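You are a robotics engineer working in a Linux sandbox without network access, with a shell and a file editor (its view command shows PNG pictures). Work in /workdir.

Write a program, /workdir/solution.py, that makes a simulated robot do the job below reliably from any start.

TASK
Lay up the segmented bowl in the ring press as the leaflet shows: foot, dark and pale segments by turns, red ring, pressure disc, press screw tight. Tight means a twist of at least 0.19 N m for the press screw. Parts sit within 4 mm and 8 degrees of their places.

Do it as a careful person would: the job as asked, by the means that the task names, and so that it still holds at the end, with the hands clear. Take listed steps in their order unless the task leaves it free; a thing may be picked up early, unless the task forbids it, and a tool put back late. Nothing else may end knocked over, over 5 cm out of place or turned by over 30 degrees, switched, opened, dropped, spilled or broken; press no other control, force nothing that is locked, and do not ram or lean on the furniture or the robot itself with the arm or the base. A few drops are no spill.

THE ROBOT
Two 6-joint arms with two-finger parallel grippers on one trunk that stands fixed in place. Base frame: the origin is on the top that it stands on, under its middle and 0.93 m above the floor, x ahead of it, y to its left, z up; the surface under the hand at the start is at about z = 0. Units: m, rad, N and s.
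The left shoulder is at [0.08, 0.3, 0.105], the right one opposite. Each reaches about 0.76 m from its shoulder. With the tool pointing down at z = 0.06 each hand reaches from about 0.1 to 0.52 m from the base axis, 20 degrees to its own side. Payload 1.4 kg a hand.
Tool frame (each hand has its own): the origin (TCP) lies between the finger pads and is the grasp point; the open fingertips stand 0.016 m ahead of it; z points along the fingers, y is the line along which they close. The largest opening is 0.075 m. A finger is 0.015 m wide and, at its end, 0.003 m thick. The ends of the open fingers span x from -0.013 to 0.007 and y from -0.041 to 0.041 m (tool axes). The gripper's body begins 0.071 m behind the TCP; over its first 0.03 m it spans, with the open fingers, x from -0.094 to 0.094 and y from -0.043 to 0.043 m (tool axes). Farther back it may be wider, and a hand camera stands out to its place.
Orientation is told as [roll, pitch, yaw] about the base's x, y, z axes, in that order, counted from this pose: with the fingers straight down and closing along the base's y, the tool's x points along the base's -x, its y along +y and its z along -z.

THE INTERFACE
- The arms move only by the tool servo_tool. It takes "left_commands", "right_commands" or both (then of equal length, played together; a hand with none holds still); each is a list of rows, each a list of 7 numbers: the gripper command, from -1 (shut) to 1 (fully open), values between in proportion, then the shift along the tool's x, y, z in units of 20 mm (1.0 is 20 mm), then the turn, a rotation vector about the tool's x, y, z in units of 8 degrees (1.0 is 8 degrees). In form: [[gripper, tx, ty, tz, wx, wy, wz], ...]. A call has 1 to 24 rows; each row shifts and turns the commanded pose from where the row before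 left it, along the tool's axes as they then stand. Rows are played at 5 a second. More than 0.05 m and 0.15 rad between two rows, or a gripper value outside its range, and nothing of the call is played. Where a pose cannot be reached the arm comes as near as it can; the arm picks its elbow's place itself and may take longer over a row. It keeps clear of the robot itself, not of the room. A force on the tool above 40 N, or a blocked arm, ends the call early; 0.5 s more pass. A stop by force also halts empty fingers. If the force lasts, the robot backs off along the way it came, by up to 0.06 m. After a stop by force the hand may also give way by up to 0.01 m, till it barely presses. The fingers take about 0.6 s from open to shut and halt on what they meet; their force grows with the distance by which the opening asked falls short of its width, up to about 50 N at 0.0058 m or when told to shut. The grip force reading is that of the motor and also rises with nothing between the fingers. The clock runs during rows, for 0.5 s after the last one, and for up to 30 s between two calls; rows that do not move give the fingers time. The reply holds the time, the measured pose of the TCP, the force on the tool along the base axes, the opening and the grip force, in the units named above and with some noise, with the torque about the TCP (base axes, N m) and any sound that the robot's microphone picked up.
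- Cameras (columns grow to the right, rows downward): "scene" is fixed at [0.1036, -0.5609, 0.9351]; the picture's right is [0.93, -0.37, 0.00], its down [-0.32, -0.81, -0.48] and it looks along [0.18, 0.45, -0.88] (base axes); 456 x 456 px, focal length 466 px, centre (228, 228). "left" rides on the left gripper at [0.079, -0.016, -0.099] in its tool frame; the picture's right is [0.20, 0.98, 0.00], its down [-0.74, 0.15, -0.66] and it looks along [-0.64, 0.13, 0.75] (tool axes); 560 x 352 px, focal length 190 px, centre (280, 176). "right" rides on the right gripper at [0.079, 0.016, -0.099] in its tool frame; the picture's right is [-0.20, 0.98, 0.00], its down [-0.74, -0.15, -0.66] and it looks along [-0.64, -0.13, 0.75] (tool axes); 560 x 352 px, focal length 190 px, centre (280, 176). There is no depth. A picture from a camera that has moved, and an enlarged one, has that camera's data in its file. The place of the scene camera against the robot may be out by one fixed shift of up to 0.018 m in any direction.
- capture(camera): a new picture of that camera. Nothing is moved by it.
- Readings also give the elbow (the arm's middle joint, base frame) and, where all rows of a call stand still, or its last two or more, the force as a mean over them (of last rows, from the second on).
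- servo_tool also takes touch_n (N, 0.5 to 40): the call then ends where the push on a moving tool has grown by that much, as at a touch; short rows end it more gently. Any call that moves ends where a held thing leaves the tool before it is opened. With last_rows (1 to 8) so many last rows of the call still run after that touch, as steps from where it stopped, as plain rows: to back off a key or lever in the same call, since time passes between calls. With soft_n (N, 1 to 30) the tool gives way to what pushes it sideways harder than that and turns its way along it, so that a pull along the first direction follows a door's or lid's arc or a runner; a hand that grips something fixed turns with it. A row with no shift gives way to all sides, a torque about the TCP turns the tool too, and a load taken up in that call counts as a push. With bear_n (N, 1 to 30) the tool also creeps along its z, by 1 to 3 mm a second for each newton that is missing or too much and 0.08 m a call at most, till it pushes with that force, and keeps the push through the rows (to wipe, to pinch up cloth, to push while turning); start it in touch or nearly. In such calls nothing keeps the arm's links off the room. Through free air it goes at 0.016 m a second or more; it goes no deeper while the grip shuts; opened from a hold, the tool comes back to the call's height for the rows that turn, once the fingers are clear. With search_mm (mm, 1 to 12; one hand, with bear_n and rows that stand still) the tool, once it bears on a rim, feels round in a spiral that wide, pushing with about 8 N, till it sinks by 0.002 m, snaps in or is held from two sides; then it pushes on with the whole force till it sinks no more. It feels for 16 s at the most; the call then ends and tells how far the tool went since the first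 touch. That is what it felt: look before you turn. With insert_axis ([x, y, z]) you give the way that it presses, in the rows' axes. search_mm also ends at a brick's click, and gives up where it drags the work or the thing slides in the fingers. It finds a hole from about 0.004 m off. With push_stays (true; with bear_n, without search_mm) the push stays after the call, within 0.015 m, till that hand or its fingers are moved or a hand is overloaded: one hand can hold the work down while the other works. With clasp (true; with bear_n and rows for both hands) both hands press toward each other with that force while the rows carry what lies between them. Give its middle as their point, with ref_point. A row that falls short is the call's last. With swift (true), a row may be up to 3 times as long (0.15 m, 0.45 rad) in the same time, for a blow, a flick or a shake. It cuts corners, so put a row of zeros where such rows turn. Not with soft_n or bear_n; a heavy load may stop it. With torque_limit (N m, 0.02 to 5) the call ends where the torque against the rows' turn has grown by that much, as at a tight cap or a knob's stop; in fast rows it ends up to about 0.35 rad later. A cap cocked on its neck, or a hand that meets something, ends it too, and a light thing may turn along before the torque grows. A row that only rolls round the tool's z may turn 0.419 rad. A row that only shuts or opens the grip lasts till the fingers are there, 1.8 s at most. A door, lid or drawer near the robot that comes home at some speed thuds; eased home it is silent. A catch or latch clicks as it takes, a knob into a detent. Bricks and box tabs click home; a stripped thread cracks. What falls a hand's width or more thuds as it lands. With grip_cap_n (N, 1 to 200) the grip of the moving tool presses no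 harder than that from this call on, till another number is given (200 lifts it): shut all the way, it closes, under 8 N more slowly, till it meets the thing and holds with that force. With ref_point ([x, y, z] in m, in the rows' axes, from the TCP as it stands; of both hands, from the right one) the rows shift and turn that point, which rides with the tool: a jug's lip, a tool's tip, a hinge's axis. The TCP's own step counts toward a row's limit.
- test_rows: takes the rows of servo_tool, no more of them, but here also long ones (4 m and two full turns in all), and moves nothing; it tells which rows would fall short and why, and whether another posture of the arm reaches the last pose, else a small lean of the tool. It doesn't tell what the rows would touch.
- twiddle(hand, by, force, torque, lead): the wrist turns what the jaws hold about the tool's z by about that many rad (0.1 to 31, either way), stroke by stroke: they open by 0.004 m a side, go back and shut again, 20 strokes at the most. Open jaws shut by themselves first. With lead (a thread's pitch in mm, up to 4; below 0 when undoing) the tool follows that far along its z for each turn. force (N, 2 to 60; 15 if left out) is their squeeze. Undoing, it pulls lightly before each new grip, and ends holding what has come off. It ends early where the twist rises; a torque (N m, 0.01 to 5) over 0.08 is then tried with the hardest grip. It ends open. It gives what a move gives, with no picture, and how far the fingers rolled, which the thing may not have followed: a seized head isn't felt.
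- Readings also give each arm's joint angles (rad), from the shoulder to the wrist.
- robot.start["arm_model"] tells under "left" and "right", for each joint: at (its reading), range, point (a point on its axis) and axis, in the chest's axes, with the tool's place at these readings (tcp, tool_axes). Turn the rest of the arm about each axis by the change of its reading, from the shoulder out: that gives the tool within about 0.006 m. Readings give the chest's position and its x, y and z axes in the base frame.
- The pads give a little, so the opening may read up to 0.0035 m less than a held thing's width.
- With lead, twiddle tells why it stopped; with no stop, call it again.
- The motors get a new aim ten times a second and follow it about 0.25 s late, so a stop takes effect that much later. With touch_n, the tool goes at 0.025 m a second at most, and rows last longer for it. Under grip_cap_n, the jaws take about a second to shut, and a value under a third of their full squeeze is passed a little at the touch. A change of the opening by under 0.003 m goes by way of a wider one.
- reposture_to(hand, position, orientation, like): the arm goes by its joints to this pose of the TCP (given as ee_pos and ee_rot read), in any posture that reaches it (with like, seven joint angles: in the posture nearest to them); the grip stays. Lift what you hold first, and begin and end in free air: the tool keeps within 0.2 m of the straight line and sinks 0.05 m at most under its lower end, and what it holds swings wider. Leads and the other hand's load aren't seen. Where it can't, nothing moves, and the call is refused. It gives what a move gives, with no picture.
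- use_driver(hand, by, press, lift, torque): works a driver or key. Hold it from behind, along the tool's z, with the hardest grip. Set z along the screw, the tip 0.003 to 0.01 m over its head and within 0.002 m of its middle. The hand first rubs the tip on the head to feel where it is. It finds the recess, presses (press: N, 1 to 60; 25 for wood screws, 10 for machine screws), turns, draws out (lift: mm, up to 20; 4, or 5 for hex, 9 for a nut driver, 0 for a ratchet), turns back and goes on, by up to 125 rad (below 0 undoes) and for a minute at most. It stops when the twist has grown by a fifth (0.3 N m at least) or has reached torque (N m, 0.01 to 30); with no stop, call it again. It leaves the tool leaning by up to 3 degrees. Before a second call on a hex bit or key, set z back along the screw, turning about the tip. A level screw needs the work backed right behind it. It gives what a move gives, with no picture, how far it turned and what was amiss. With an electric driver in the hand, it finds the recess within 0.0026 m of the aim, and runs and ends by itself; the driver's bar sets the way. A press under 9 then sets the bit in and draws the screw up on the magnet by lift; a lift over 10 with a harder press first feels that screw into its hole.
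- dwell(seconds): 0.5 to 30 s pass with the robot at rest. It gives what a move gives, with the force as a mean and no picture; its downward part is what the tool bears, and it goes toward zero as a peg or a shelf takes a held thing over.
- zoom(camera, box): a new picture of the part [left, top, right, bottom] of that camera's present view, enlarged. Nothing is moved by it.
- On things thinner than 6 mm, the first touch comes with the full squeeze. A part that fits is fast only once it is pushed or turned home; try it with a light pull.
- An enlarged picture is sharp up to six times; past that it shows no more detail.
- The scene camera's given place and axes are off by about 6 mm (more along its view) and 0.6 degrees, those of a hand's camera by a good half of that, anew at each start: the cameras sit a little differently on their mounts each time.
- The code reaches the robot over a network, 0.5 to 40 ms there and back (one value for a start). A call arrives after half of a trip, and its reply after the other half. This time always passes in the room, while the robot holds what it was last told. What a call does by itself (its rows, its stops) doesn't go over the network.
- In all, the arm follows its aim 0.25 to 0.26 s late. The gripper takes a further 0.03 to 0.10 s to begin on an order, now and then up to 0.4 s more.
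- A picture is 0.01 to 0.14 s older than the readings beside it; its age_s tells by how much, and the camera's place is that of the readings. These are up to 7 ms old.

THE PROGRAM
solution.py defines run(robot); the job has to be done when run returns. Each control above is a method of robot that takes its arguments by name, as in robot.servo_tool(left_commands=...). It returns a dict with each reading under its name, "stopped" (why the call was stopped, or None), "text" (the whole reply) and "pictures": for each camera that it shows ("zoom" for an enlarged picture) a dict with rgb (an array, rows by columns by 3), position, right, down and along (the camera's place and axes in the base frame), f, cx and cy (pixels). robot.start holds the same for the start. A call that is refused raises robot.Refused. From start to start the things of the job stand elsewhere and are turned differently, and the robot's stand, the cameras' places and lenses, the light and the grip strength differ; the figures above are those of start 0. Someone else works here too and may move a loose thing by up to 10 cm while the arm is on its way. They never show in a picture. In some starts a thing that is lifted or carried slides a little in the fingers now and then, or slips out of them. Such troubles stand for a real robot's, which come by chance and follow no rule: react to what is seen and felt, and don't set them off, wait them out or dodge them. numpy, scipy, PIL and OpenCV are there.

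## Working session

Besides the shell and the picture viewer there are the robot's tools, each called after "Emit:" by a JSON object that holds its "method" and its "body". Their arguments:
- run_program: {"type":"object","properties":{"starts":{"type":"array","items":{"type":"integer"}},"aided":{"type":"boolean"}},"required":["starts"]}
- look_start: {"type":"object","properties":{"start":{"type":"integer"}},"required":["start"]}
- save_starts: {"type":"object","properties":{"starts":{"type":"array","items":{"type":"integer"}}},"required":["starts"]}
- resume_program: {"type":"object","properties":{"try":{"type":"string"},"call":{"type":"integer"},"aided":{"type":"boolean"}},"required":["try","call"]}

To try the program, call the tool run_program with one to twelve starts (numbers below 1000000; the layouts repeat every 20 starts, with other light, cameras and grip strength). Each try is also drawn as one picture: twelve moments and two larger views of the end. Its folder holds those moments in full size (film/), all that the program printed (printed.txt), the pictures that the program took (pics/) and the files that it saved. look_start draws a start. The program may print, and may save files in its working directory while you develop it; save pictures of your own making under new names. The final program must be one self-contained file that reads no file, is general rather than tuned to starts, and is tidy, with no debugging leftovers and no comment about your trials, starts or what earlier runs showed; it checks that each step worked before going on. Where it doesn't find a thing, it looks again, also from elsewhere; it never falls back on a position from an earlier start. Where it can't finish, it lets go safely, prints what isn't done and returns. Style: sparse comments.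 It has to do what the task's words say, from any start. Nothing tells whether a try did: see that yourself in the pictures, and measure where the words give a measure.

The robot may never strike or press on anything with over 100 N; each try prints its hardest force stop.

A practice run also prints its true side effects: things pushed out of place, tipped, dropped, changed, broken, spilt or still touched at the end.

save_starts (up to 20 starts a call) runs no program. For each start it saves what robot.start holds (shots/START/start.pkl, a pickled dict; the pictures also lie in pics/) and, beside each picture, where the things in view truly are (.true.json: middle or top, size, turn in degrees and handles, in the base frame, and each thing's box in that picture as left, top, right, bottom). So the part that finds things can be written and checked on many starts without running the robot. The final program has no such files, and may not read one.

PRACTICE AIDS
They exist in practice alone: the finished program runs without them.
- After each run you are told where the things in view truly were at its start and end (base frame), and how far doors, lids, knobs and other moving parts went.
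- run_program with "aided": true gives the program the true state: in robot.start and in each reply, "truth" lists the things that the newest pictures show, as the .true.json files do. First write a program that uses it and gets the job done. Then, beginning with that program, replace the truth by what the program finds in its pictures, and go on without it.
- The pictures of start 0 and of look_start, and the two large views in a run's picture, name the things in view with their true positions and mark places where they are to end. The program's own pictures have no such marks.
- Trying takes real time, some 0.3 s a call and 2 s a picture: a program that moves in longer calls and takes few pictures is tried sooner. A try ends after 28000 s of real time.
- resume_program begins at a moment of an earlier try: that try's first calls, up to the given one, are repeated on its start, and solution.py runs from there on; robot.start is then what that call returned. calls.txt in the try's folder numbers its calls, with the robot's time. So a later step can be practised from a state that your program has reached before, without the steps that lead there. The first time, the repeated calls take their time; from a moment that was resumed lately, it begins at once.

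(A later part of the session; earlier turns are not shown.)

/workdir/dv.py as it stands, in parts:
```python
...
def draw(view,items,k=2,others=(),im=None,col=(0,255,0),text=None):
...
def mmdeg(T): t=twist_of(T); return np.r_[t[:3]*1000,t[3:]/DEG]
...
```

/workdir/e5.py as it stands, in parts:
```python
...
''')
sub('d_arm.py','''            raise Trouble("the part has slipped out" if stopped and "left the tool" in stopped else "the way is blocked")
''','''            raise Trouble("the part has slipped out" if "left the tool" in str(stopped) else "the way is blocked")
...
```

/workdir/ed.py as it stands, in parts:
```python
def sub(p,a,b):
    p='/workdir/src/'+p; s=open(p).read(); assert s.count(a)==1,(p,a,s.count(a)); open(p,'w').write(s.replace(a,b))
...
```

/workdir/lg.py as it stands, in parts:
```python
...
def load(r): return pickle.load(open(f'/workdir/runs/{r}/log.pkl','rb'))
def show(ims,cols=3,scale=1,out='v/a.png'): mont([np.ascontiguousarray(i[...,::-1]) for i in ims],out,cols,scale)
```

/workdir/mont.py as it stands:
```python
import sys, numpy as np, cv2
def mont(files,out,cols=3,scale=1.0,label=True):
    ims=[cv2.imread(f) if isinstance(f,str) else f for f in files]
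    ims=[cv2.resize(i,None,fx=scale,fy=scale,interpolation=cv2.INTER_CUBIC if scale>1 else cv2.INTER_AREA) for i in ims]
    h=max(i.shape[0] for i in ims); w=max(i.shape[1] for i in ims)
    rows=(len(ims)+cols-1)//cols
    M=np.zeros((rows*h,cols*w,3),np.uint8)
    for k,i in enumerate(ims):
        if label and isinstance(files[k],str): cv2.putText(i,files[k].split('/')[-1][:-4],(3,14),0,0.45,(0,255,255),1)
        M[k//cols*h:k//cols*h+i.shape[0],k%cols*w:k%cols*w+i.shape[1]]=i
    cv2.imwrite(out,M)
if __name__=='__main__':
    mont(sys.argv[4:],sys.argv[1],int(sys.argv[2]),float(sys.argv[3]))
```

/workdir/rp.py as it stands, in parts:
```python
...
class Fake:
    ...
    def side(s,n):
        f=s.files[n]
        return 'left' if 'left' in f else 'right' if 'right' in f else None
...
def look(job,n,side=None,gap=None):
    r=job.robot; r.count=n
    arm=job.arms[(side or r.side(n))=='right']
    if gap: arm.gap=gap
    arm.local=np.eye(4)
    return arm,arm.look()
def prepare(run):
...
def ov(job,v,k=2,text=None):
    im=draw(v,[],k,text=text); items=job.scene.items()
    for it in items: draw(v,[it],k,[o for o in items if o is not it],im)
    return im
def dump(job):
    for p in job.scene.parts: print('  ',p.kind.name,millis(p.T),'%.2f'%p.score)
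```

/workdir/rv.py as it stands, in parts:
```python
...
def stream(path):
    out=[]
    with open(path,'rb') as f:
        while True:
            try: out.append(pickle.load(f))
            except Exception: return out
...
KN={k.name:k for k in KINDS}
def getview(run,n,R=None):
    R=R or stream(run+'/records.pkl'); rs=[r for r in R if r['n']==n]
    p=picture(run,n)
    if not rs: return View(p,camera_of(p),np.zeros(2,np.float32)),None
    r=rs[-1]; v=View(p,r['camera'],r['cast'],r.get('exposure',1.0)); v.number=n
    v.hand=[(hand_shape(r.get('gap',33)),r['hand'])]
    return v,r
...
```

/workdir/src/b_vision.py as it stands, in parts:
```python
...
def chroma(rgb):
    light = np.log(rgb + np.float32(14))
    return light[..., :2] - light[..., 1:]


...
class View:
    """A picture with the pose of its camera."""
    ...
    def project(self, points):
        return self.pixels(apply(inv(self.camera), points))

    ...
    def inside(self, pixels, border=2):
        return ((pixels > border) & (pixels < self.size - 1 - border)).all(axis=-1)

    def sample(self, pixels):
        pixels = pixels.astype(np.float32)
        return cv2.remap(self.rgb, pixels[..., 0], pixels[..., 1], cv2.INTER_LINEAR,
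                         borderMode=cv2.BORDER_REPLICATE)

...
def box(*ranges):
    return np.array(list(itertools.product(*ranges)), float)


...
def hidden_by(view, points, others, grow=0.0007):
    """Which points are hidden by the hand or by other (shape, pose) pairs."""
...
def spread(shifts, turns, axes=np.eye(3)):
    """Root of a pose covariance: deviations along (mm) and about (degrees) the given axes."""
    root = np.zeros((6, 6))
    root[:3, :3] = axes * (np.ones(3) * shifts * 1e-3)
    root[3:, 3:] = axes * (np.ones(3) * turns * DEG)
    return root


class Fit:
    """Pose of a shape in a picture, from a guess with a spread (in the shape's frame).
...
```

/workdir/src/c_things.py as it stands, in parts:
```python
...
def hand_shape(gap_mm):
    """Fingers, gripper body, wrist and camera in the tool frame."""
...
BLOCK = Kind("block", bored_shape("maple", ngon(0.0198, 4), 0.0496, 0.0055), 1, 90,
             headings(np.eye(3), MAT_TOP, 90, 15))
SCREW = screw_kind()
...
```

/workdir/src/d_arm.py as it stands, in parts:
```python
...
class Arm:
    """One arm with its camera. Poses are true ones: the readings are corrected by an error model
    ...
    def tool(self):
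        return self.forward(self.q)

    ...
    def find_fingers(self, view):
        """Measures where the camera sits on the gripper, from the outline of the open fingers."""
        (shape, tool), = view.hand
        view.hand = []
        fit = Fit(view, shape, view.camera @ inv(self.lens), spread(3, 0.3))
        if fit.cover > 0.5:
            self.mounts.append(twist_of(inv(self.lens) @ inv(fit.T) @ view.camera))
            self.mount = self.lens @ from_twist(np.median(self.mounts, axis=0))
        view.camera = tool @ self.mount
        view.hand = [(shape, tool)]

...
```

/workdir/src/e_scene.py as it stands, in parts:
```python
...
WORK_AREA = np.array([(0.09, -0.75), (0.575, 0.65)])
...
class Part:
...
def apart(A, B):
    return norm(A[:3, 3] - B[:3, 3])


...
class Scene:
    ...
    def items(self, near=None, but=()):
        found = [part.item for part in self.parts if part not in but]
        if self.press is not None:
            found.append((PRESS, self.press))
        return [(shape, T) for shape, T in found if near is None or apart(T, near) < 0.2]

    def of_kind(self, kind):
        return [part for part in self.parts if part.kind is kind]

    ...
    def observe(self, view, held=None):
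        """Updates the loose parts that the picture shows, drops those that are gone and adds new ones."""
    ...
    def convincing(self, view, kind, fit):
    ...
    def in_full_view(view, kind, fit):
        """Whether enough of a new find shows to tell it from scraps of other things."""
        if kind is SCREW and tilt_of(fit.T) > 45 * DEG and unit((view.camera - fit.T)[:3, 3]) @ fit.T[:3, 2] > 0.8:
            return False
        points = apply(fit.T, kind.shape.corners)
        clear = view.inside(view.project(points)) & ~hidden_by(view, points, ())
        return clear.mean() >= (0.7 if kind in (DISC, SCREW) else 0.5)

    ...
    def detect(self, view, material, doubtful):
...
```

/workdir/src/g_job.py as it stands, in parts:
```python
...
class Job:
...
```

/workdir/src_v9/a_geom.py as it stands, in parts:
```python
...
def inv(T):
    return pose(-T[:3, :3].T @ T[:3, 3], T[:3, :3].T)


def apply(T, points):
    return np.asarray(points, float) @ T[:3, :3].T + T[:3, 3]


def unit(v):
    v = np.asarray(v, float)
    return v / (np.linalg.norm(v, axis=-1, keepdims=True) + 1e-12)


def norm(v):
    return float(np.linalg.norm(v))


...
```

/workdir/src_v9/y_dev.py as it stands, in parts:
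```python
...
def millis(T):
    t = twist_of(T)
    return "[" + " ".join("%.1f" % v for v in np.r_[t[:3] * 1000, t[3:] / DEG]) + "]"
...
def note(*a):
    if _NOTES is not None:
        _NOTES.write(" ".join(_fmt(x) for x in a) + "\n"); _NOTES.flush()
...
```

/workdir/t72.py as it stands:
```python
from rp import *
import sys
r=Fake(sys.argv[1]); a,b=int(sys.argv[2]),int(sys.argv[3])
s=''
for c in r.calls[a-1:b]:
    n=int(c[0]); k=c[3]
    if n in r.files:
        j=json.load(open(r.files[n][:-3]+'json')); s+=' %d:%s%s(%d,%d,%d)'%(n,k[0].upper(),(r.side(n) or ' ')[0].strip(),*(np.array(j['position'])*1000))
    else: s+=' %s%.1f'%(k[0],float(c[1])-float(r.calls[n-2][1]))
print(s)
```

View /workdir/v/a.png

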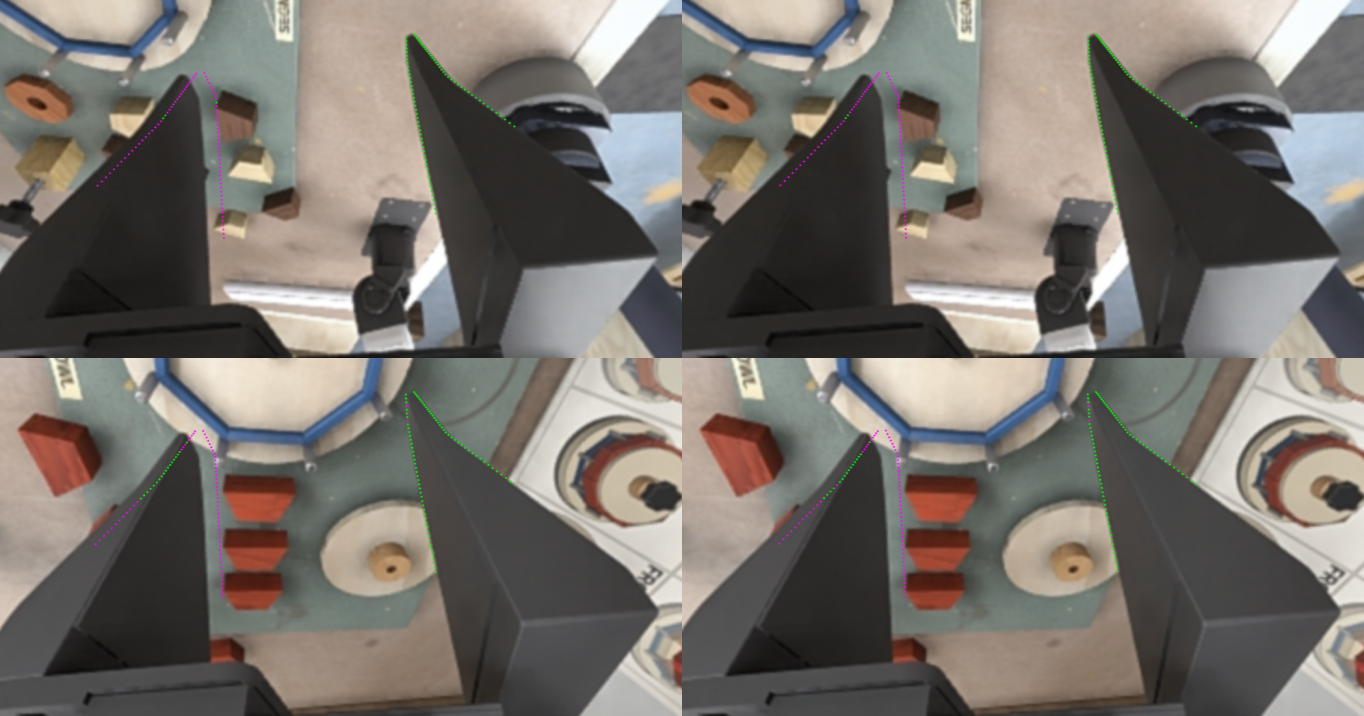

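```bash
cd /workdir && cat > t77.py <<'E'
from rp import *
import sys
r=Fake('038_start213'); job=Job(r); ims=[]
ns=[n for n in sorted(r.files) if r.side(n)=='right'][:4]
for n in ns:
    arm,v=look(job,n); (shape,tool),=v.hand; v.hand=[]
    g=v.camera@inv(arm.lens)
    best=[]
    for sp,re in ((spread(3,0.3),(12,5,3)),(spread(6,0.3),(24,9,4,3)),(spread(6,1),(24,9,4,3)),(spread(10,2),(30,12,5,3))):
        f=Fit(v,shape,g,sp,reaches=re); best.append((round(f.score,2),round(f.cover,2),millis(inv(g)@f.T),f))
    print(n,v.f,[b[:3] for b in best]); best.sort(key=lambda b:-b[0])
    ims.append(draw(v,[(shape,best[0][3].T)],3,text=str(n))[350:900,350:1400])
show(ims[:4],2,0.65)
E
python t77.py; for s in 200 205 213 221; do cat runs/038_start$s/pics/000_right.json; echo; done; cat shots/1001/pics/*right.json
```

```text
20 189.9 [(0.38, 0.52, '[5.8 -3.5 1.4 0.1 0.1 0.0]'), (0.76, 0.98, '[11.5 -4.9 -8.2 0.3 0.2 -0.2]'), (0.76, 0.98, '[11.5 -4.9 -8.2 0.4 0.4 -0.1]'), (0.76, 0.98, '[11.5 -4.9 -8.2 0.4 0.4 -0.1]')]
23 189.9 [(0.41, 0.6, '[6.3 -3.6 0.8 0.1 0.2 0.0]'), (0.79, 0.96, '[11.5 -5.0 -8.0 0.3 0.2 -0.2]'), (0.79, 0.96, '[11.6 -5.0 -8.0 0.4 0.4 -0.1]'), (0.79, 0.96, '[11.6 -5.0 -8.0 0.4 0.4 -0.2]')]
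26 189.9 [(0.42, 0.59, '[5.7 -3.5 1.4 0.1 0.2 0.0]'), (0.8, 1.0, '[11.5 -5.0 -8.4 0.3 0.1 -0.1]'), (0.8, 1.0, '[11.5 -4.9 -8.3 0.4 0.2 -0.1]'), (0.8, 1.0, '[11.5 -4.9 -8.3 0.4 0.2 -0.1]')]
29 189.9 [(0.37, 0.54, '[6.7 -3.7 -0.3 0.1 0.1 0.0]'), (0.75, 0.99, '[11.5 -4.9 -8.3 0.3 0.2 -0.1]'), (0.75, 0.99, '[11.5 -4.9 -8.3 0.4 0.3 -0.1]'), (0.75, 0.99, '[11.5 -4.9 -8.3 0.4 0.4 -0.1]')]
{"position": [0.3218, -0.2806, 0.2242], "right": [0.2042, 0.9789, -0.0021], "down": [0.7539, -0.1559, 0.6382], "along": [0.6245, -0.1319, -0.7699], "f": 189.9, "cx": 280.0, "cy": 176.0, "age_s": 0.05}
{"position": [0.3209, -0.2793, 0.2233], "right": [0.2036, 0.979, -0.0001], "down": [0.7511, -0.1561, 0.6414], "along": [0.6279, -0.1306, -0.7672], "f": 189.9, "cx": 280.0, "cy": 176.0, "age_s": 0.115}
{"position": [0.3188, -0.2808, 0.224], "right": [0.2033, 0.9791, -0.0018], "down": [0.7559, -0.1559, 0.6359], "along": [0.6224, -0.1306, -0.7718], "f": 189.9, "cx": 280.0, "cy": 176.0, "age_s": 0.021}
{"position": [0.3212, -0.2809, 0.2244], "right": [0.2019, 0.9794, -0.0008], "down": [0.7566, -0.1555, 0.6352], "along": [0.622, -0.129, -0.7724], "f": 189.9, "cx": 280.0, "cy": 176.0, "age_s": 0.045}
{"position": [0.3191, -0.2798, 0.2246], "right": [0.203, 0.9792, -0.0016], "down": [0.7559, -0.1557, 0.6359], "along": [0.6224, -0.1303, -0.7717], "f": 189.9, "cx": 280.0, "cy": 176.0, "age_s": 0.023}
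```

View /workdir/v/a.png

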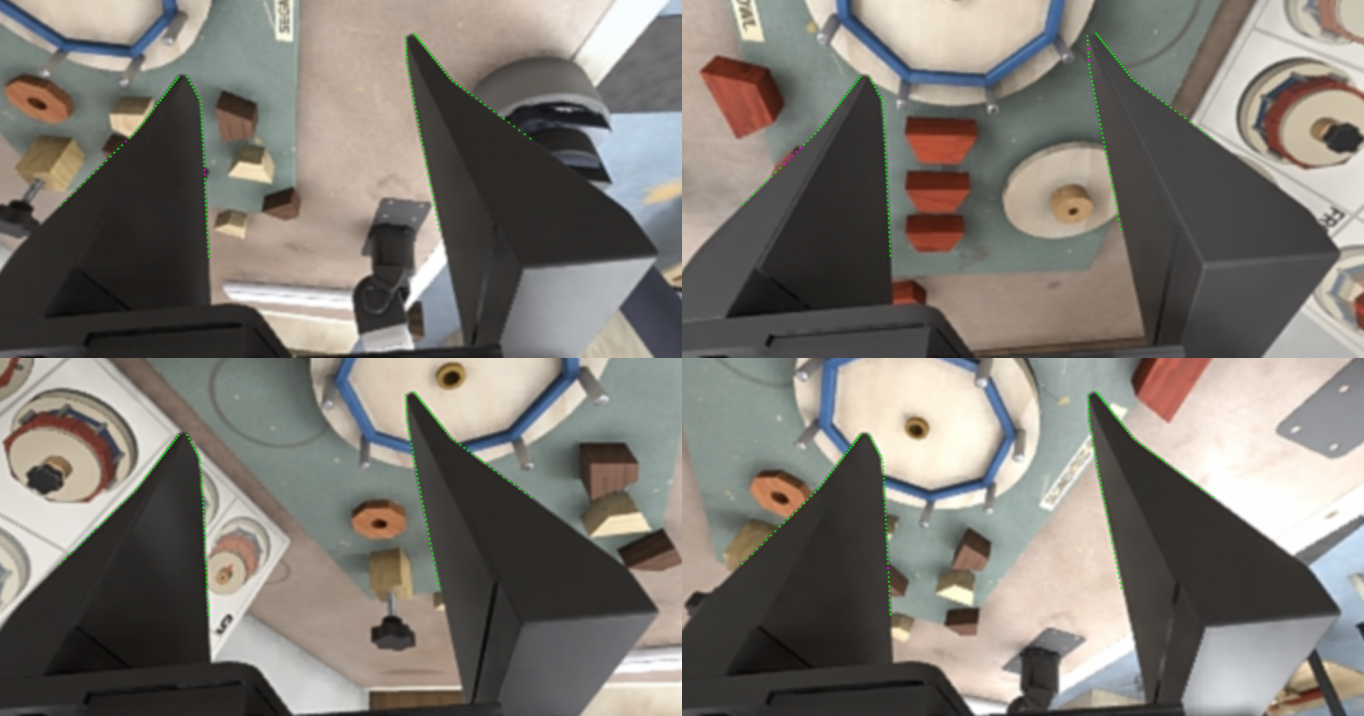

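```bash
cd /workdir && cat > t78.py <<'E'
from rp import *
import sys
cv2.setNumThreads(1)
class R: pass
out=[]
for d in sorted(glob.glob('shots/*/start.pkl'))[int(sys.argv[1])::2]:
    r=R(); r.start=pickle.load(open(d,'rb'))
    for side in('left','right'):
        arm=Arm(r,side); v=View(r.start['pictures'][side],arm.tool@arm.lens,arm.casts[0],arm.exposure); g=arm.tool; shape=hand_shape(round(arm.gap*1000))
        fs=[Fit(v,shape,g,sp,reaches=re) for sp,re in ((spread(3,0.3),(12,5,3)),(spread(6,0.3),(24,9,4,3)),(spread(10,0.3),(36,12,5,3)))]
        out.append((d,side,[(f.score,f.cover,mmdeg(inv(g)@f.T)) for f in fs]))
pickle.dump(out,open('/tmp/m%s.pkl'%sys.argv[1],'wb'))
E
(OMP_NUM_THREADS=1 python t78.py 0 & OMP_NUM_THREADS=1 python t78.py 1; wait); python - <<'E'
import pickle,numpy as np
np.set_printoptions(precision=1,suppress=True,linewidth=200)
o=pickle.load(open('/tmp/m0.pkl','rb'))+pickle.load(open('/tmp/m1.pkl','rb'))
for k in range(3):
    c=np.array([x[2][k][1] for x in o]); print(k,len(c),np.round(np.percentile(c,[0,1,5,25,50]),2).tolist(),(c<0.8).sum())
best=np.array([max(x[2],key=lambda f:f[0])[2] for x in o]); print(best.std(0),abs(best).max(0),np.percentile(np.linalg.norm(best[:,:3],axis=1),[50,90,99,100]))
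for x,b in zip(o,best):
    if any(np.linalg.norm(f[2][:3]-b[:3])>1.5 for f in x[2]) or max(f[1] for f in x[2])<0.85: print(x[0][6:10],x[1],*['%.2f %.2f %s'%(f[0],f[1],f[2][:3]) for f in x[2]])
E
```

```text
0 400 [0.61, 0.95, 0.97, 0.99, 0.99] 1
1 400 [0.93, 0.95, 0.97, 0.99, 0.99] 0
2 400 [0.93, 0.95, 0.97, 0.99, 0.99] 0
[3.1 2.2 3.5 0.4 0.1 0.2] [9.1 6.9 9.8 0.8 0.4 0.5] [ 4.4  7.8 10.7 13.7]
1106 right 0.50 0.61 [3.3 1.  1.5] 0.84 0.99 [ 9.1  5.4 -8.8] 0.84 0.99 [ 9.1  5.4 -8.8]
```

```bash
cd /workdir && python - <<'E'
from ed import *
sub('d_arm.py','''        fit = Fit(view, shape, view.camera @ inv(self.lens), spread(3, 0.3))
        if fit.cover > 0.5:''','''        fit = Fit(view, shape, view.camera @ inv(self.lens), spread(8, 0.3), reaches=(30, 12, 5, 3))
        note("fingers", self.side, fit.score, fit.cover, millis(inv(view.camera @ inv(self.lens)) @ fit.T))  # dev
        if fit.cover > 0.75:''')
E
python t72.py 038_start221 690 900 | cut -c1-3000
```

```text
 t0.8 s2.6 692:Cr(173,-347,192) s2.1 t0.2 t0.1 t0.0 t0.0 t0.0 t0.1 t0.0 t0.0 t0.1 t0.0 t0.0 t0.0 t0.1 t0.0 t0.0 t0.0 t0.0 t0.1 t0.0 t0.0 t0.0 t0.1 t0.0 t0.0 t0.0 t0.1 t0.0 t0.0 t0.1 t0.0 t0.0 t0.0 t0.1 t0.0 t0.0 t0.0 t0.1 t0.0 t0.0 t0.0 t0.1 t0.0 t0.0 t0.0 t0.1 t0.0 t0.0 t0.0 t0.1 t0.0 t0.0 t0.0 t0.1 t0.0 t0.0 t0.0 t0.1 t0.0 t0.0 t0.0 t0.1 t0.0 t0.0 t0.1 t0.0 t0.0 t0.0 t0.1 t0.0 t0.0 t0.0 t0.1 t0.0 t0.0 t0.0 t0.1 t0.0 t0.0 t0.0 t0.1 t0.0 t0.0 t0.0 t0.1 t0.0 t0.0 t0.5 s1.5 782:Cr(198,-321,205) s2.3 784:Z(163,-321,182) s1.4 786:Z(168,-321,162) s1.0 s1.4 s1.1 s1.0 791:Z(180,-319,191) s4.6 793:Z(256,-135,200) 794:Cr(256,-135,200) s2.0 s1.2 s0.7 s0.9 s1.8 800:Cr(253,-141,193) s3.9 802:Cr(184,-213,173) s2.0 804:Z(184,-213,150) s1.0 s1.4 807:Z(181,-209,128) s0.8 s0.9 s1.3 811:Z(184,-210,161) s2.3 813:Z(257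,-70,231) s1.0 815:Z(254,-72,215) s1.4 817:Z(255,-72,196) s1.2 819:Z(263,-73,196) s1.4 821:Z(264,-74,185) s0.8 s1.2 s1.7 825:Z(264,-73,216) s2.0 827:Z(292,-123,268) 828:Cr(292,-123,268) s3.4 830:Z(238,-231,269) 831:Cr(238,-231,269) s2.2 s0.9 834:Z(225,-91,266) 835:Cr(225,-91,266) s3.9 837:Cr(390,-230,169) s1.8 839:Z(389,-231,144) s1.4 841:Z(390,-232,123) s1.4 s1.4 844:Z(390,-232,149) s2.6 846:Z(279,-76,239) s1.5 848:Z(279,-80,198) s0.8 s0.7 s0.9 852:Z(280,-78,200) s0.8 s1.1 855:Z(279,-78,195) s0.8 s0.9 s1.8 859:Z(280,-79,226) s1.7 861:Z(225,-93,264) 862:Cr(225,-93,264) s5.0 s2.7 865:Cl(450,55,155) s3.6 867:Cl(437,75,148) s2.4 869:Cl(340,144,274) s2.8 871:Cl(298,225,275) s6.7 873:Cl(310,210,263) s2.8 875:Cl(308,212,262) s2.0 877:Cl(339,143,274) s3.8 879:Cl(346,35,281) s10.8 881:Cl(162,74,276) s3.1 s1.4 884:Cr(169,-313,270) s8.3 886:Cl(250,282,270) s4.6 888:Cl(310,210,263) s2.1 890:Cl(338,142,273) s2.9 892:Cl(348,36,283) s9.7 894:Cl(162,74,275) s3.6 s1.3 897:Cr(172,-316,269) s7.6 899:Cl(249,283,270) s4.3
```

```bash
cd /workdir && cat > t79.py <<'E'
from rp import *
import sys
job,ns=prepare('038_start221'); r=job.robot
ims=[]
for n in (36,39,41,43,47,72,100,865,867,869,871,873,875,877,879):
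    arm,v=look(job,n,gap=0.062 if n>800 else 0.075); job.scene.observe(v)
    if n==100: job.scene.parts=[p for p in job.scene.parts if p.kind in(SCREW,BLOCK)]
    print(n,[(millis(p.T),round(p.score,2),p.seen is v) for p in job.scene.of_kind(SCREW)])
    if n in(47,100,865,867,869,871): ims.append(ov(job,v,text=str(n)))
show(ims,2,0.6)
E
python t79.py
```

```text
36 []
39 [('[549.2 212.1 47.8 -42.3 98.6 74.9]', 0.44, True)]
41 [('[549.2 212.1 47.8 -42.3 98.6 74.9]', 0.44, False)]
43 [('[549.2 212.1 47.8 -42.3 98.6 74.9]', 0.44, False)]
47 [('[549.2 212.1 47.8 -42.3 98.6 74.9]', 0.44, False)]
72 [('[549.2 212.1 47.8 -42.3 98.6 74.9]', 0.44, False)]
100 [('[549.2 212.1 47.8 -42.3 98.6 74.9]', 0.44, False)]
865 [('[549.2 212.1 47.8 -42.3 98.6 74.9]', 0.44, False)]
867 [('[549.2 212.1 47.8 -42.3 98.6 74.9]', 0.44, False)]
869 [('[549.2 212.1 47.8 -42.3 98.6 74.9]', 0.44, False), ('[574.6 139.9 39.4 93.4 22.0 -98.2]', 0.46, True)]
871 [('[574.6 139.9 39.4 93.4 22.0 -98.2]', 0.46, False)]
873 [('[574.6 139.9 39.4 93.4 22.0 -98.2]', 0.46, False)]
875 [('[574.6 139.9 39.4 93.4 22.0 -98.2]', 0.46, False)]
877 [('[574.6 139.9 39.4 93.4 22.0 -98.2]', 0.46, False)]
879 [('[574.6 139.9 39.4 93.4 22.0 -98.2]', 0.46, False), ('[357.0 530.5 33.2 78.2 -8.4 -75.6]', 0.51, True)]
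```

View /workdir/v/a.png

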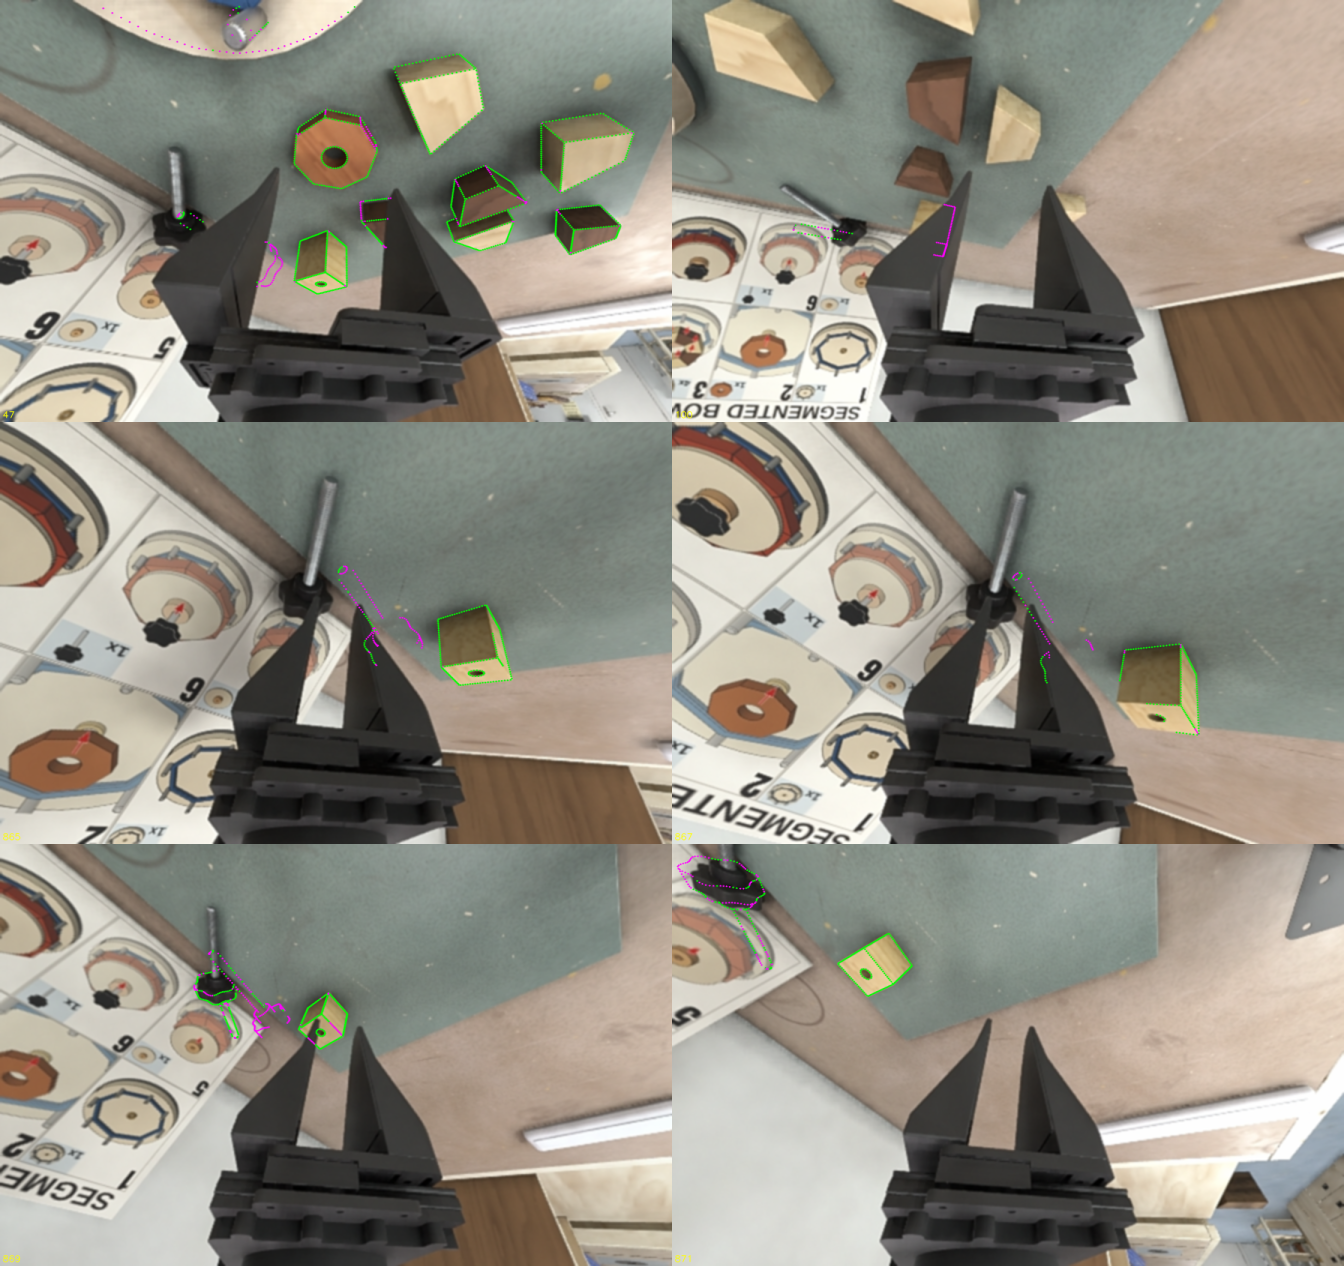

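```bash
cd /workdir && cat > t80.py <<'E'
# collect all convincing screw candidates (with no screw known) in pictures of dev runs, labelled by the recorded model
from rv import *
import sys
cv2.setNumThreads(1)
WORK_AREA[1,0]=0.63
def feats(view,T,others):
    axis=apply(T,box((0,),(0,),-np.linspace(0.028,0.094,23)))
    side=unit(np.cross(T[:3,2],axis-view.camera[:3,3]))
    px=view.project(axis)
    ok=view.inside(px,4)&~hidden_by(view,axis,others+[(SCREW.body,T)],0.001)
    offs=np.array([-7.5,-3.2,-1.6,0,1.6,3.2,7.5])*1e-3
    prof=view.sample(view.project(axis[:,None]+side[:,None]*offs[None,:,None]))
    return dict(ok=ok,prof=prof,cast=np.array(view.cast),exposure=view.exposure)
out=[]
runs=[r for r in sorted(glob.glob('runs/0[23]*_start*')) if r.split('/')[1][:3] in('024','025','035')][int(sys.argv[1])::2]
t0=time.time()
for run in runs:
    R=stream(run+'/records.pkl')
    cands=[r for r in R if r['press'] is not None and any(p[0]=='screw' and apart(p[1],r['press'])>0.12 for p in r['parts']) and r['gap']>40]
    got=0
    for r in cands[::2]:
        try: v,_=getview(run,r['n'],[r])
        except Exception: continue
        if v.f>200: continue
        true=next(p[1] for p in r['parts'] if p[0]=='screw')
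        if not v.inside(v.project(true[:3,3]),10) or apply(inv(v.camera),true[:3,3])[2]<0.03: continue
        sc=Scene(); sc.press=r['press']; sc.parts=[Part(KN[a],T) for a,T,_,_ in r['parts'] if a!='screw']
        seen=[]
        def conv(view,kind,fit,sc=sc):
            ok=Scene.convincing(sc,view,kind,fit) and sc.in_full_view(view,kind,fit)
            if ok and not any(apart(fit.T,T)<0.004 and fit.T[:3,2]@T[:3,2]>0.98 for T in seen):
                seen.append(fit.T); good=apart(fit.T,true)<0.02 and fit.T[:3,2]@true[:3,2]>0.96
                out.append(dict(run=run,n=r['n'],T=fit.T,good=good,score=fit.score,cover=fit.cover,**feats(view,fit.T,sc.items(fit.T))))
            return False
        sc.convincing=conv
        sc.detect(v,'black',{}); got+=1
        if got>=6: break
    if time.time()-t0>480: break
pickle.dump(out,open('/tmp/s%s.pkl'%sys.argv[1],'wb')); print(len(runs),run,len(out),sum(o['good'] for o in out))
E
(OMP_NUM_THREADS=1 python t80.py 0 & OMP_NUM_THREADS=1 python t80.py 1; wait)
```

```text
18 runs/025_start73 122 43
18 runs/025_start79 118 40
```

```bash
cd /workdir && cat > t81.py <<'E'
from dv import *
o=pickle.load(open('/tmp/s0.pkl','rb'))+pickle.load(open('/tmp/s1.pkl','rb'))
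def f(x):
    p=x['prof'][x['ok']]
    if len(p)<3: return len(p),-1,-1,-1
    c=chroma(p[:,1:-1].mean(axis=1))-x['cast']
    out=np.minimum(*[np.linalg.norm(p[:,1:-1]-p[:,[k]],axis=2).max(axis=1)/(p[:,k].mean(axis=1)+40) for k in(0,-1)])
    return len(p),np.percentile(np.linalg.norm(c-(0.01,0.01),axis=1),60),np.median(p[:,1:-1,1].mean(axis=1))/x['exposure'],np.percentile(out,40)
for g in (True,False):
    F=np.array([(x['score'],x['cover'],*f(x)) for x in o if x['good']==g]); print(g,len(F))
    for j,nm in enumerate('score cover n chroma bright contrast'.split()): print('  ',nm,np.round(np.percentile(F[F[:,2]>=3*(j>2),j],[0,2,10,25,50,75,90,98,100]),3).tolist())
for x in o:
    a=f(x)
    if not x['good'] and a[1]<0.06 or x['good'] and (a[1]>0.045 or a[0]<5): print(x['good'],x['run'][5:],x['n'],millis(x['T']),'%.2f %.2f n%d c%.3f b%.0f k%.2f'%(x['score'],x['cover'],*a))
E
python t81.py | head -90
```

```text
True 83
   score [0.409, 0.415, 0.453, 0.491, 0.533, 0.588, 0.645, 0.691, 0.713]
   cover [0.715, 0.746, 0.773, 0.804, 0.854, 0.911, 0.941, 0.974, 0.986]
   n [0.0, 0.0, 2.2, 7.0, 19.0, 23.0, 23.0, 23.0, 23.0]
   chroma [0.01, 0.011, 0.017, 0.026, 0.033, 0.038, 0.054, 0.069, 0.095]
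   bright [68.573, 68.847, 81.345, 94.504, 106.009, 136.774, 166.445, 183.476, 198.316]
   contrast [0.182, 0.223, 0.254, 0.419, 0.58, 0.78, 1.165, 1.697, 2.155]
False 157
   score [0.388, 0.413, 0.428, 0.443, 0.465, 0.495, 0.521, 0.564, 0.81]
   cover [0.65, 0.708, 0.725, 0.748, 0.775, 0.802, 0.826, 0.92, 1.0]
   n [0.0, 0.0, 1.0, 11.0, 21.0, 23.0, 23.0, 23.0, 23.0]
   chroma [0.006, 0.017, 0.024, 0.033, 0.062, 0.094, 0.135, 0.317, 0.376]
   bright [20.08, 57.735, 90.342, 100.891, 115.492, 133.089, 180.039, 214.326, 242.477]
   contrast [0.02, 0.06, 0.105, 0.177, 0.31, 0.469, 0.548, 0.807, 0.923]
False 024_start44 288 [526.8 256.1 111.6 1.3 -2.6 -26.1] 0.75 1.00 n8 c0.019 b92 k0.83
False 024_start44 337 [345.7 -401.6 15.5 74.4 48.5 -53.9] 0.51 0.97 n0 c-1.000 b-1 k-1.00
False 024_start48 37 [578.9 270.9 107.7 3.5 12.6 19.9] 0.50 0.80 n23 c0.034 b211 k0.12
True 024_start54 36 [547.0 103.5 35.4 55.1 41.1 -9.7] 0.50 0.82 n1 c-1.000 b-1 k-1.00
True 024_start54 36 [542.6 103.6 39.5 36.5 61.5 -50.5] 0.54 0.83 n1 c-1.000 b-1 k-1.00
False 024_start54 52 [545.6 119.4 32.7 -1.8 82.5 52.6] 0.50 0.79 n23 c0.031 b134 k0.92
False 024_start54 52 [539.3 115.8 37.5 -2.4 81.5 54.9] 0.51 0.81 n23 c0.034 b121 k0.80
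False 024_start54 52 [548.3 112.8 32.1 40.8 83.9 -39.9] 0.47 0.71 n0 c-1.000 b-1 k-1.00
False 024_start54 52 [554.0 123.2 26.1 106.0 25.9 -70.3] 0.45 0.76 n1 c-1.000 b-1 k-1.00
False 024_start54 52 [539.7 106.7 38.3 41.3 82.7 -40.9] 0.48 0.71 n1 c-1.000 b-1 k-1.00
False 024_start54 52 [535.3 103.6 41.5 41.4 82.9 -41.6] 0.50 0.72 n0 c-1.000 b-1 k-1.00
False 024_start54 52 [551.8 123.7 28.1 -40.9 66.8 3.5] 0.50 0.87 n23 c0.033 b127 k0.87
False 024_start54 70 [552.3 119.0 34.3 67.5 50.5 -67.1] 0.47 0.74 n0 c-1.000 b-1 k-1.00
False 024_start56 44 [453.4 156.8 44.9 99.0 56.4 -96.0] 0.52 0.81 n13 c0.033 b105 k0.44
False 024_start56 44 [462.3 148.6 33.6 104.1 37.1 -77.8] 0.50 0.76 n14 c0.033 b104 k0.45
False 024_start56 44 [477.5 129.3 18.4 90.2 57.4 -101.7] 0.54 0.81 n15 c0.046 b91 k0.40
False 024_start56 44 [475.4 132.3 21.2 90.4 58.8 -99.0] 0.50 0.75 n14 c0.046 b90 k0.41
False 024_start56 44 [477.5 129.5 25.8 88.3 22.2 -79.4] 0.44 0.75 n15 c0.038 b96 k0.38
False 024_start56 44 [472.7 137.2 21.3 101.4 33.3 -72.1] 0.49 0.82 n14 c0.039 b92 k0.42
False 024_start56 85 [466.6 146.4 33.0 98.9 30.3 -55.0] 0.51 0.82 n13 c0.031 b122 k0.57
False 024_start56 85 [452.8 155.7 39.1 98.9 -4.7 -141.0] 0.42 0.78 n17 c0.030 b108 k0.55
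False 024_start56 85 [451.9 151.5 41.5 95.7 25.2 -79.8] 0.42 0.77 n14 c0.031 b120 k0.57
False 024_start56 85 [448.3 159.4 43.6 94.2 10.8 -101.2] 0.41 0.83 n15 c0.033 b114 k0.58
True 024_start56 215 [464.3 149.7 31.9 92.5 1.8 -96.8] 0.57 0.94 n0 c-1.000 b-1 k-1.00
True 024_start56 215 [460.0 151.0 35.0 90.1 5.6 -97.3] 0.52 0.91 n0 c-1.000 b-1 k-1.00
False 024_start56 246 [525.2 -547.9 21.6 -27.6 98.6 73.0] 0.41 0.79 n20 c0.025 b32 k0.10
False 024_start56 246 [463.8 147.1 32.9 97.4 13.2 -71.2] 0.51 0.83 n11 c0.019 b86 k0.58
False 024_start56 246 [452.1 160.2 43.1 98.0 35.4 -97.3] 0.56 0.88 n10 c0.019 b92 k0.57
True 024_start58 36 [523.2 83.0 50.8 -51.4 87.9 129.9] 0.44 0.76 n23 c0.075 b101 k0.18
False 024_start58 36 [555.0 90.3 37.3 -76.6 52.5 79.0] 0.44 0.75 n23 c0.040 b143 k0.16
False 024_start58 46 [544.5 83.4 44.8 72.2 58.2 -81.0] 0.41 0.79 n2 c-1.000 b-1 k-1.00
False 024_start58 46 [551.3 81.3 39.1 80.3 36.7 -58.9] 0.43 0.80 n2 c-1.000 b-1 k-1.00
False 024_start58 46 [563.4 79.8 34.5 69.5 64.0 -76.2] 0.41 0.80 n2 c-1.000 b-1 k-1.00
False 024_start58 46 [571.4 102.4 25.8 81.7 32.1 -55.5] 0.43 0.82 n0 c-1.000 b-1 k-1.00
True 024_start58 312 [567.9 95.7 32.3 19.3 74.1 23.9] 0.48 0.84 n3 c0.027 b91 k0.68
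True 024_start58 312 [559.2 98.6 35.2 -13.9 86.5 -17.2] 0.42 0.79 n2 c-1.000 b-1 k-1.00
True 024_start58 312 [572.1 95.4 27.4 22.5 81.0 29.0] 0.45 0.81 n3 c0.029 b94 k0.78
True 025_start60 301 [487.1 258.6 109.1 1.4 -0.8 30.6] 0.49 0.81 n0 c-1.000 b-1 k-1.00
True 025_start62 47 [494.6 348.5 106.2 -2.6 -1.3 28.2] 0.69 0.96 n2 c-1.000 b-1 k-1.00
True 025_start62 53 [501.8 360.1 100.9 6.3 -1.8 11.4] 0.41 0.78 n3 c0.050 b119 k0.22
True 025_start62 109 [492.4 345.8 107.6 3.1 -1.8 30.7] 0.60 0.91 n1 c-1.000 b-1 k-1.00
False 025_start64 245 [520.6 257.6 111.0 -0.4 -1.6 36.9] 0.81 0.99 n7 c0.006 b104 k0.76
False 024_start45 112 [329.0 -321.7 39.5 53.1 35.1 -64.3] 0.48 0.74 n0 c-1.000 b-1 k-1.00
False 024_start45 256 [387.7 -192.7 19.2 -7.4 78.5 68.1] 0.56 0.74 n0 c-1.000 b-1 k-1.00
False 024_start45 256 [383.4 -184.5 21.1 -41.3 60.4 17.5] 0.55 0.77 n0 c-1.000 b-1 k-1.00
False 024_start45 256 [386.7 -168.6 27.4 13.4 77.5 55.9] 0.51 0.65 n0 c-1.000 b-1 k-1.00
False 024_start49 233 [111.4 -166.1 50.3 -52.2 73.6 109.3] 0.44 0.77 n19 c0.053 b111 k0.29
False 024_start49 233 [113.4 -162.4 51.1 -51.9 73.3 108.1] 0.44 0.76 n18 c0.045 b111 k0.31
False 024_start52 37 [108.8 279.6 47.7 70.7 69.9 -91.7] 0.39 0.80 n22 c0.053 b20 k0.46
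True 024_start59 44 [508.5 338.0 105.5 -2.4 -1.4 26.3] 0.71 0.97 n4 c0.011 b141 k0.97
True 025_start63 37 [512.4 43.3 36.8 54.5 52.4 -18.5] 0.53 0.86 n23 c0.059 b69 k0.25
True 025_start63 37 [505.3 34.9 43.9 42.3 63.3 -41.7] 0.50 0.85 n23 c0.062 b69 k0.25
False 025_start63 37 [505.7 38.6 39.7 48.5 51.5 -68.8] 0.42 0.77 n21 c0.046 b69 k0.20
True 025_start63 37 [501.9 31.0 47.0 41.8 63.3 -43.6] 0.51 0.87 n23 c0.062 b69 k0.25
False 025_start63 193 [95.8 -213.8 48.2 -49.9 97.7 105.1] 0.43 0.79 n19 c0.052 b225 k0.34
False 025_start63 193 [100.9 -201.2 51.8 -65.7 81.5 95.1] 0.42 0.77 n19 c0.051 b222 k0.34
True 025_start63 193 [520.6 37.6 32.2 57.4 50.3 -32.6] 0.56 0.80 n0 c-1.000 b-1 k-1.00
True 025_start63 193 [519.4 39.8 32.8 47.6 58.3 -16.6] 0.47 0.71 n23 c0.095 b99 k0.25
False 025_start63 193 [519.9 39.7 32.4 -70.0 98.2 90.7] 0.52 0.80 n9 c0.049 b196 k0.35
False 025_start63 193 [122.6 -174.5 49.8 11.9 80.7 -51.8] 0.45 0.80 n23 c0.051 b242 k0.19
False 025_start63 322 [502.8 51.2 35.6 79.9 13.8 -100.4] 0.55 0.81 n23 c0.025 b118 k0.45
False 025_start63 322 [494.9 52.0 39.2 72.3 34.2 -105.9] 0.47 0.78 n23 c0.023 b117 k0.48
False 025_start63 322 [517.5 50.3 33.9 -69.2 85.0 114.7] 0.50 0.81 n22 c0.055 b177 k0.31
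False 025_start63 322 [481.4 58.5 36.7 -82.0 39.3 78.3] 0.49 0.73 n23 c0.033 b202 k0.33
False 025_start63 322 [519.9 47.9 33.5 81.7 15.1 -107.4] 0.56 0.83 n22 c0.020 b122 k0.47
False 025_start63 322 [495.4 55.8 36.3 -79.0 43.7 80.9] 0.44 0.78 n23 c0.033 b201 k0.27
False 025_start63 322 [490.2 56.4 35.1 -82.2 39.3 80.0] 0.47 0.73 n22 c0.033 b203 k0.32
False 025_start63 322 [524.0 47.9 32.5 -82.8 -54.0 138.9] 0.56 0.82 n19 c0.019 b123 k0.48
False 025_start63 322 [504.3 50.5 37.4 71.7 35.3 -105.0] 0.48 0.78 n23 c0.022 b118 k0.46
False 025_start63 322 [504.7 51.5 36.2 62.0 38.6 -74.6] 0.50 0.87 n21 c0.032 b98 k0.47
False 025_start63 322 [498.7 52.8 37.4 62.0 37.7 -72.4] 0.50 0.88 n20 c0.031 b97 k0.48
False 025_start63 322 [498.5 51.3 37.6 45.2 67.6 -48.3] 0.46 0.75 n23 c0.033 b102 k0.47
False 025_start63 322 [502.5 51.5 37.0 51.2 61.2 -36.8] 0.52 0.81 n23 c0.032 b103 k0.48
False 025_start63 322 [526.5 45.6 32.8 16.3 97.7 46.7] 0.42 0.77 n23 c0.035 b188 k0.31
False 025_start63 322 [520.7 48.8 33.2 -2.2 104.1 58.0] 0.44 0.76 n23 c0.048 b182 k0.21
False 025_start63 322 [508.4 50.2 35.0 79.7 15.6 -102.3] 0.55 0.81 n23 c0.024 b118 k0.44Exception ignored on flushing sys.stdout:
BrokenPipeError: [Errno 32] Broken pipe
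```

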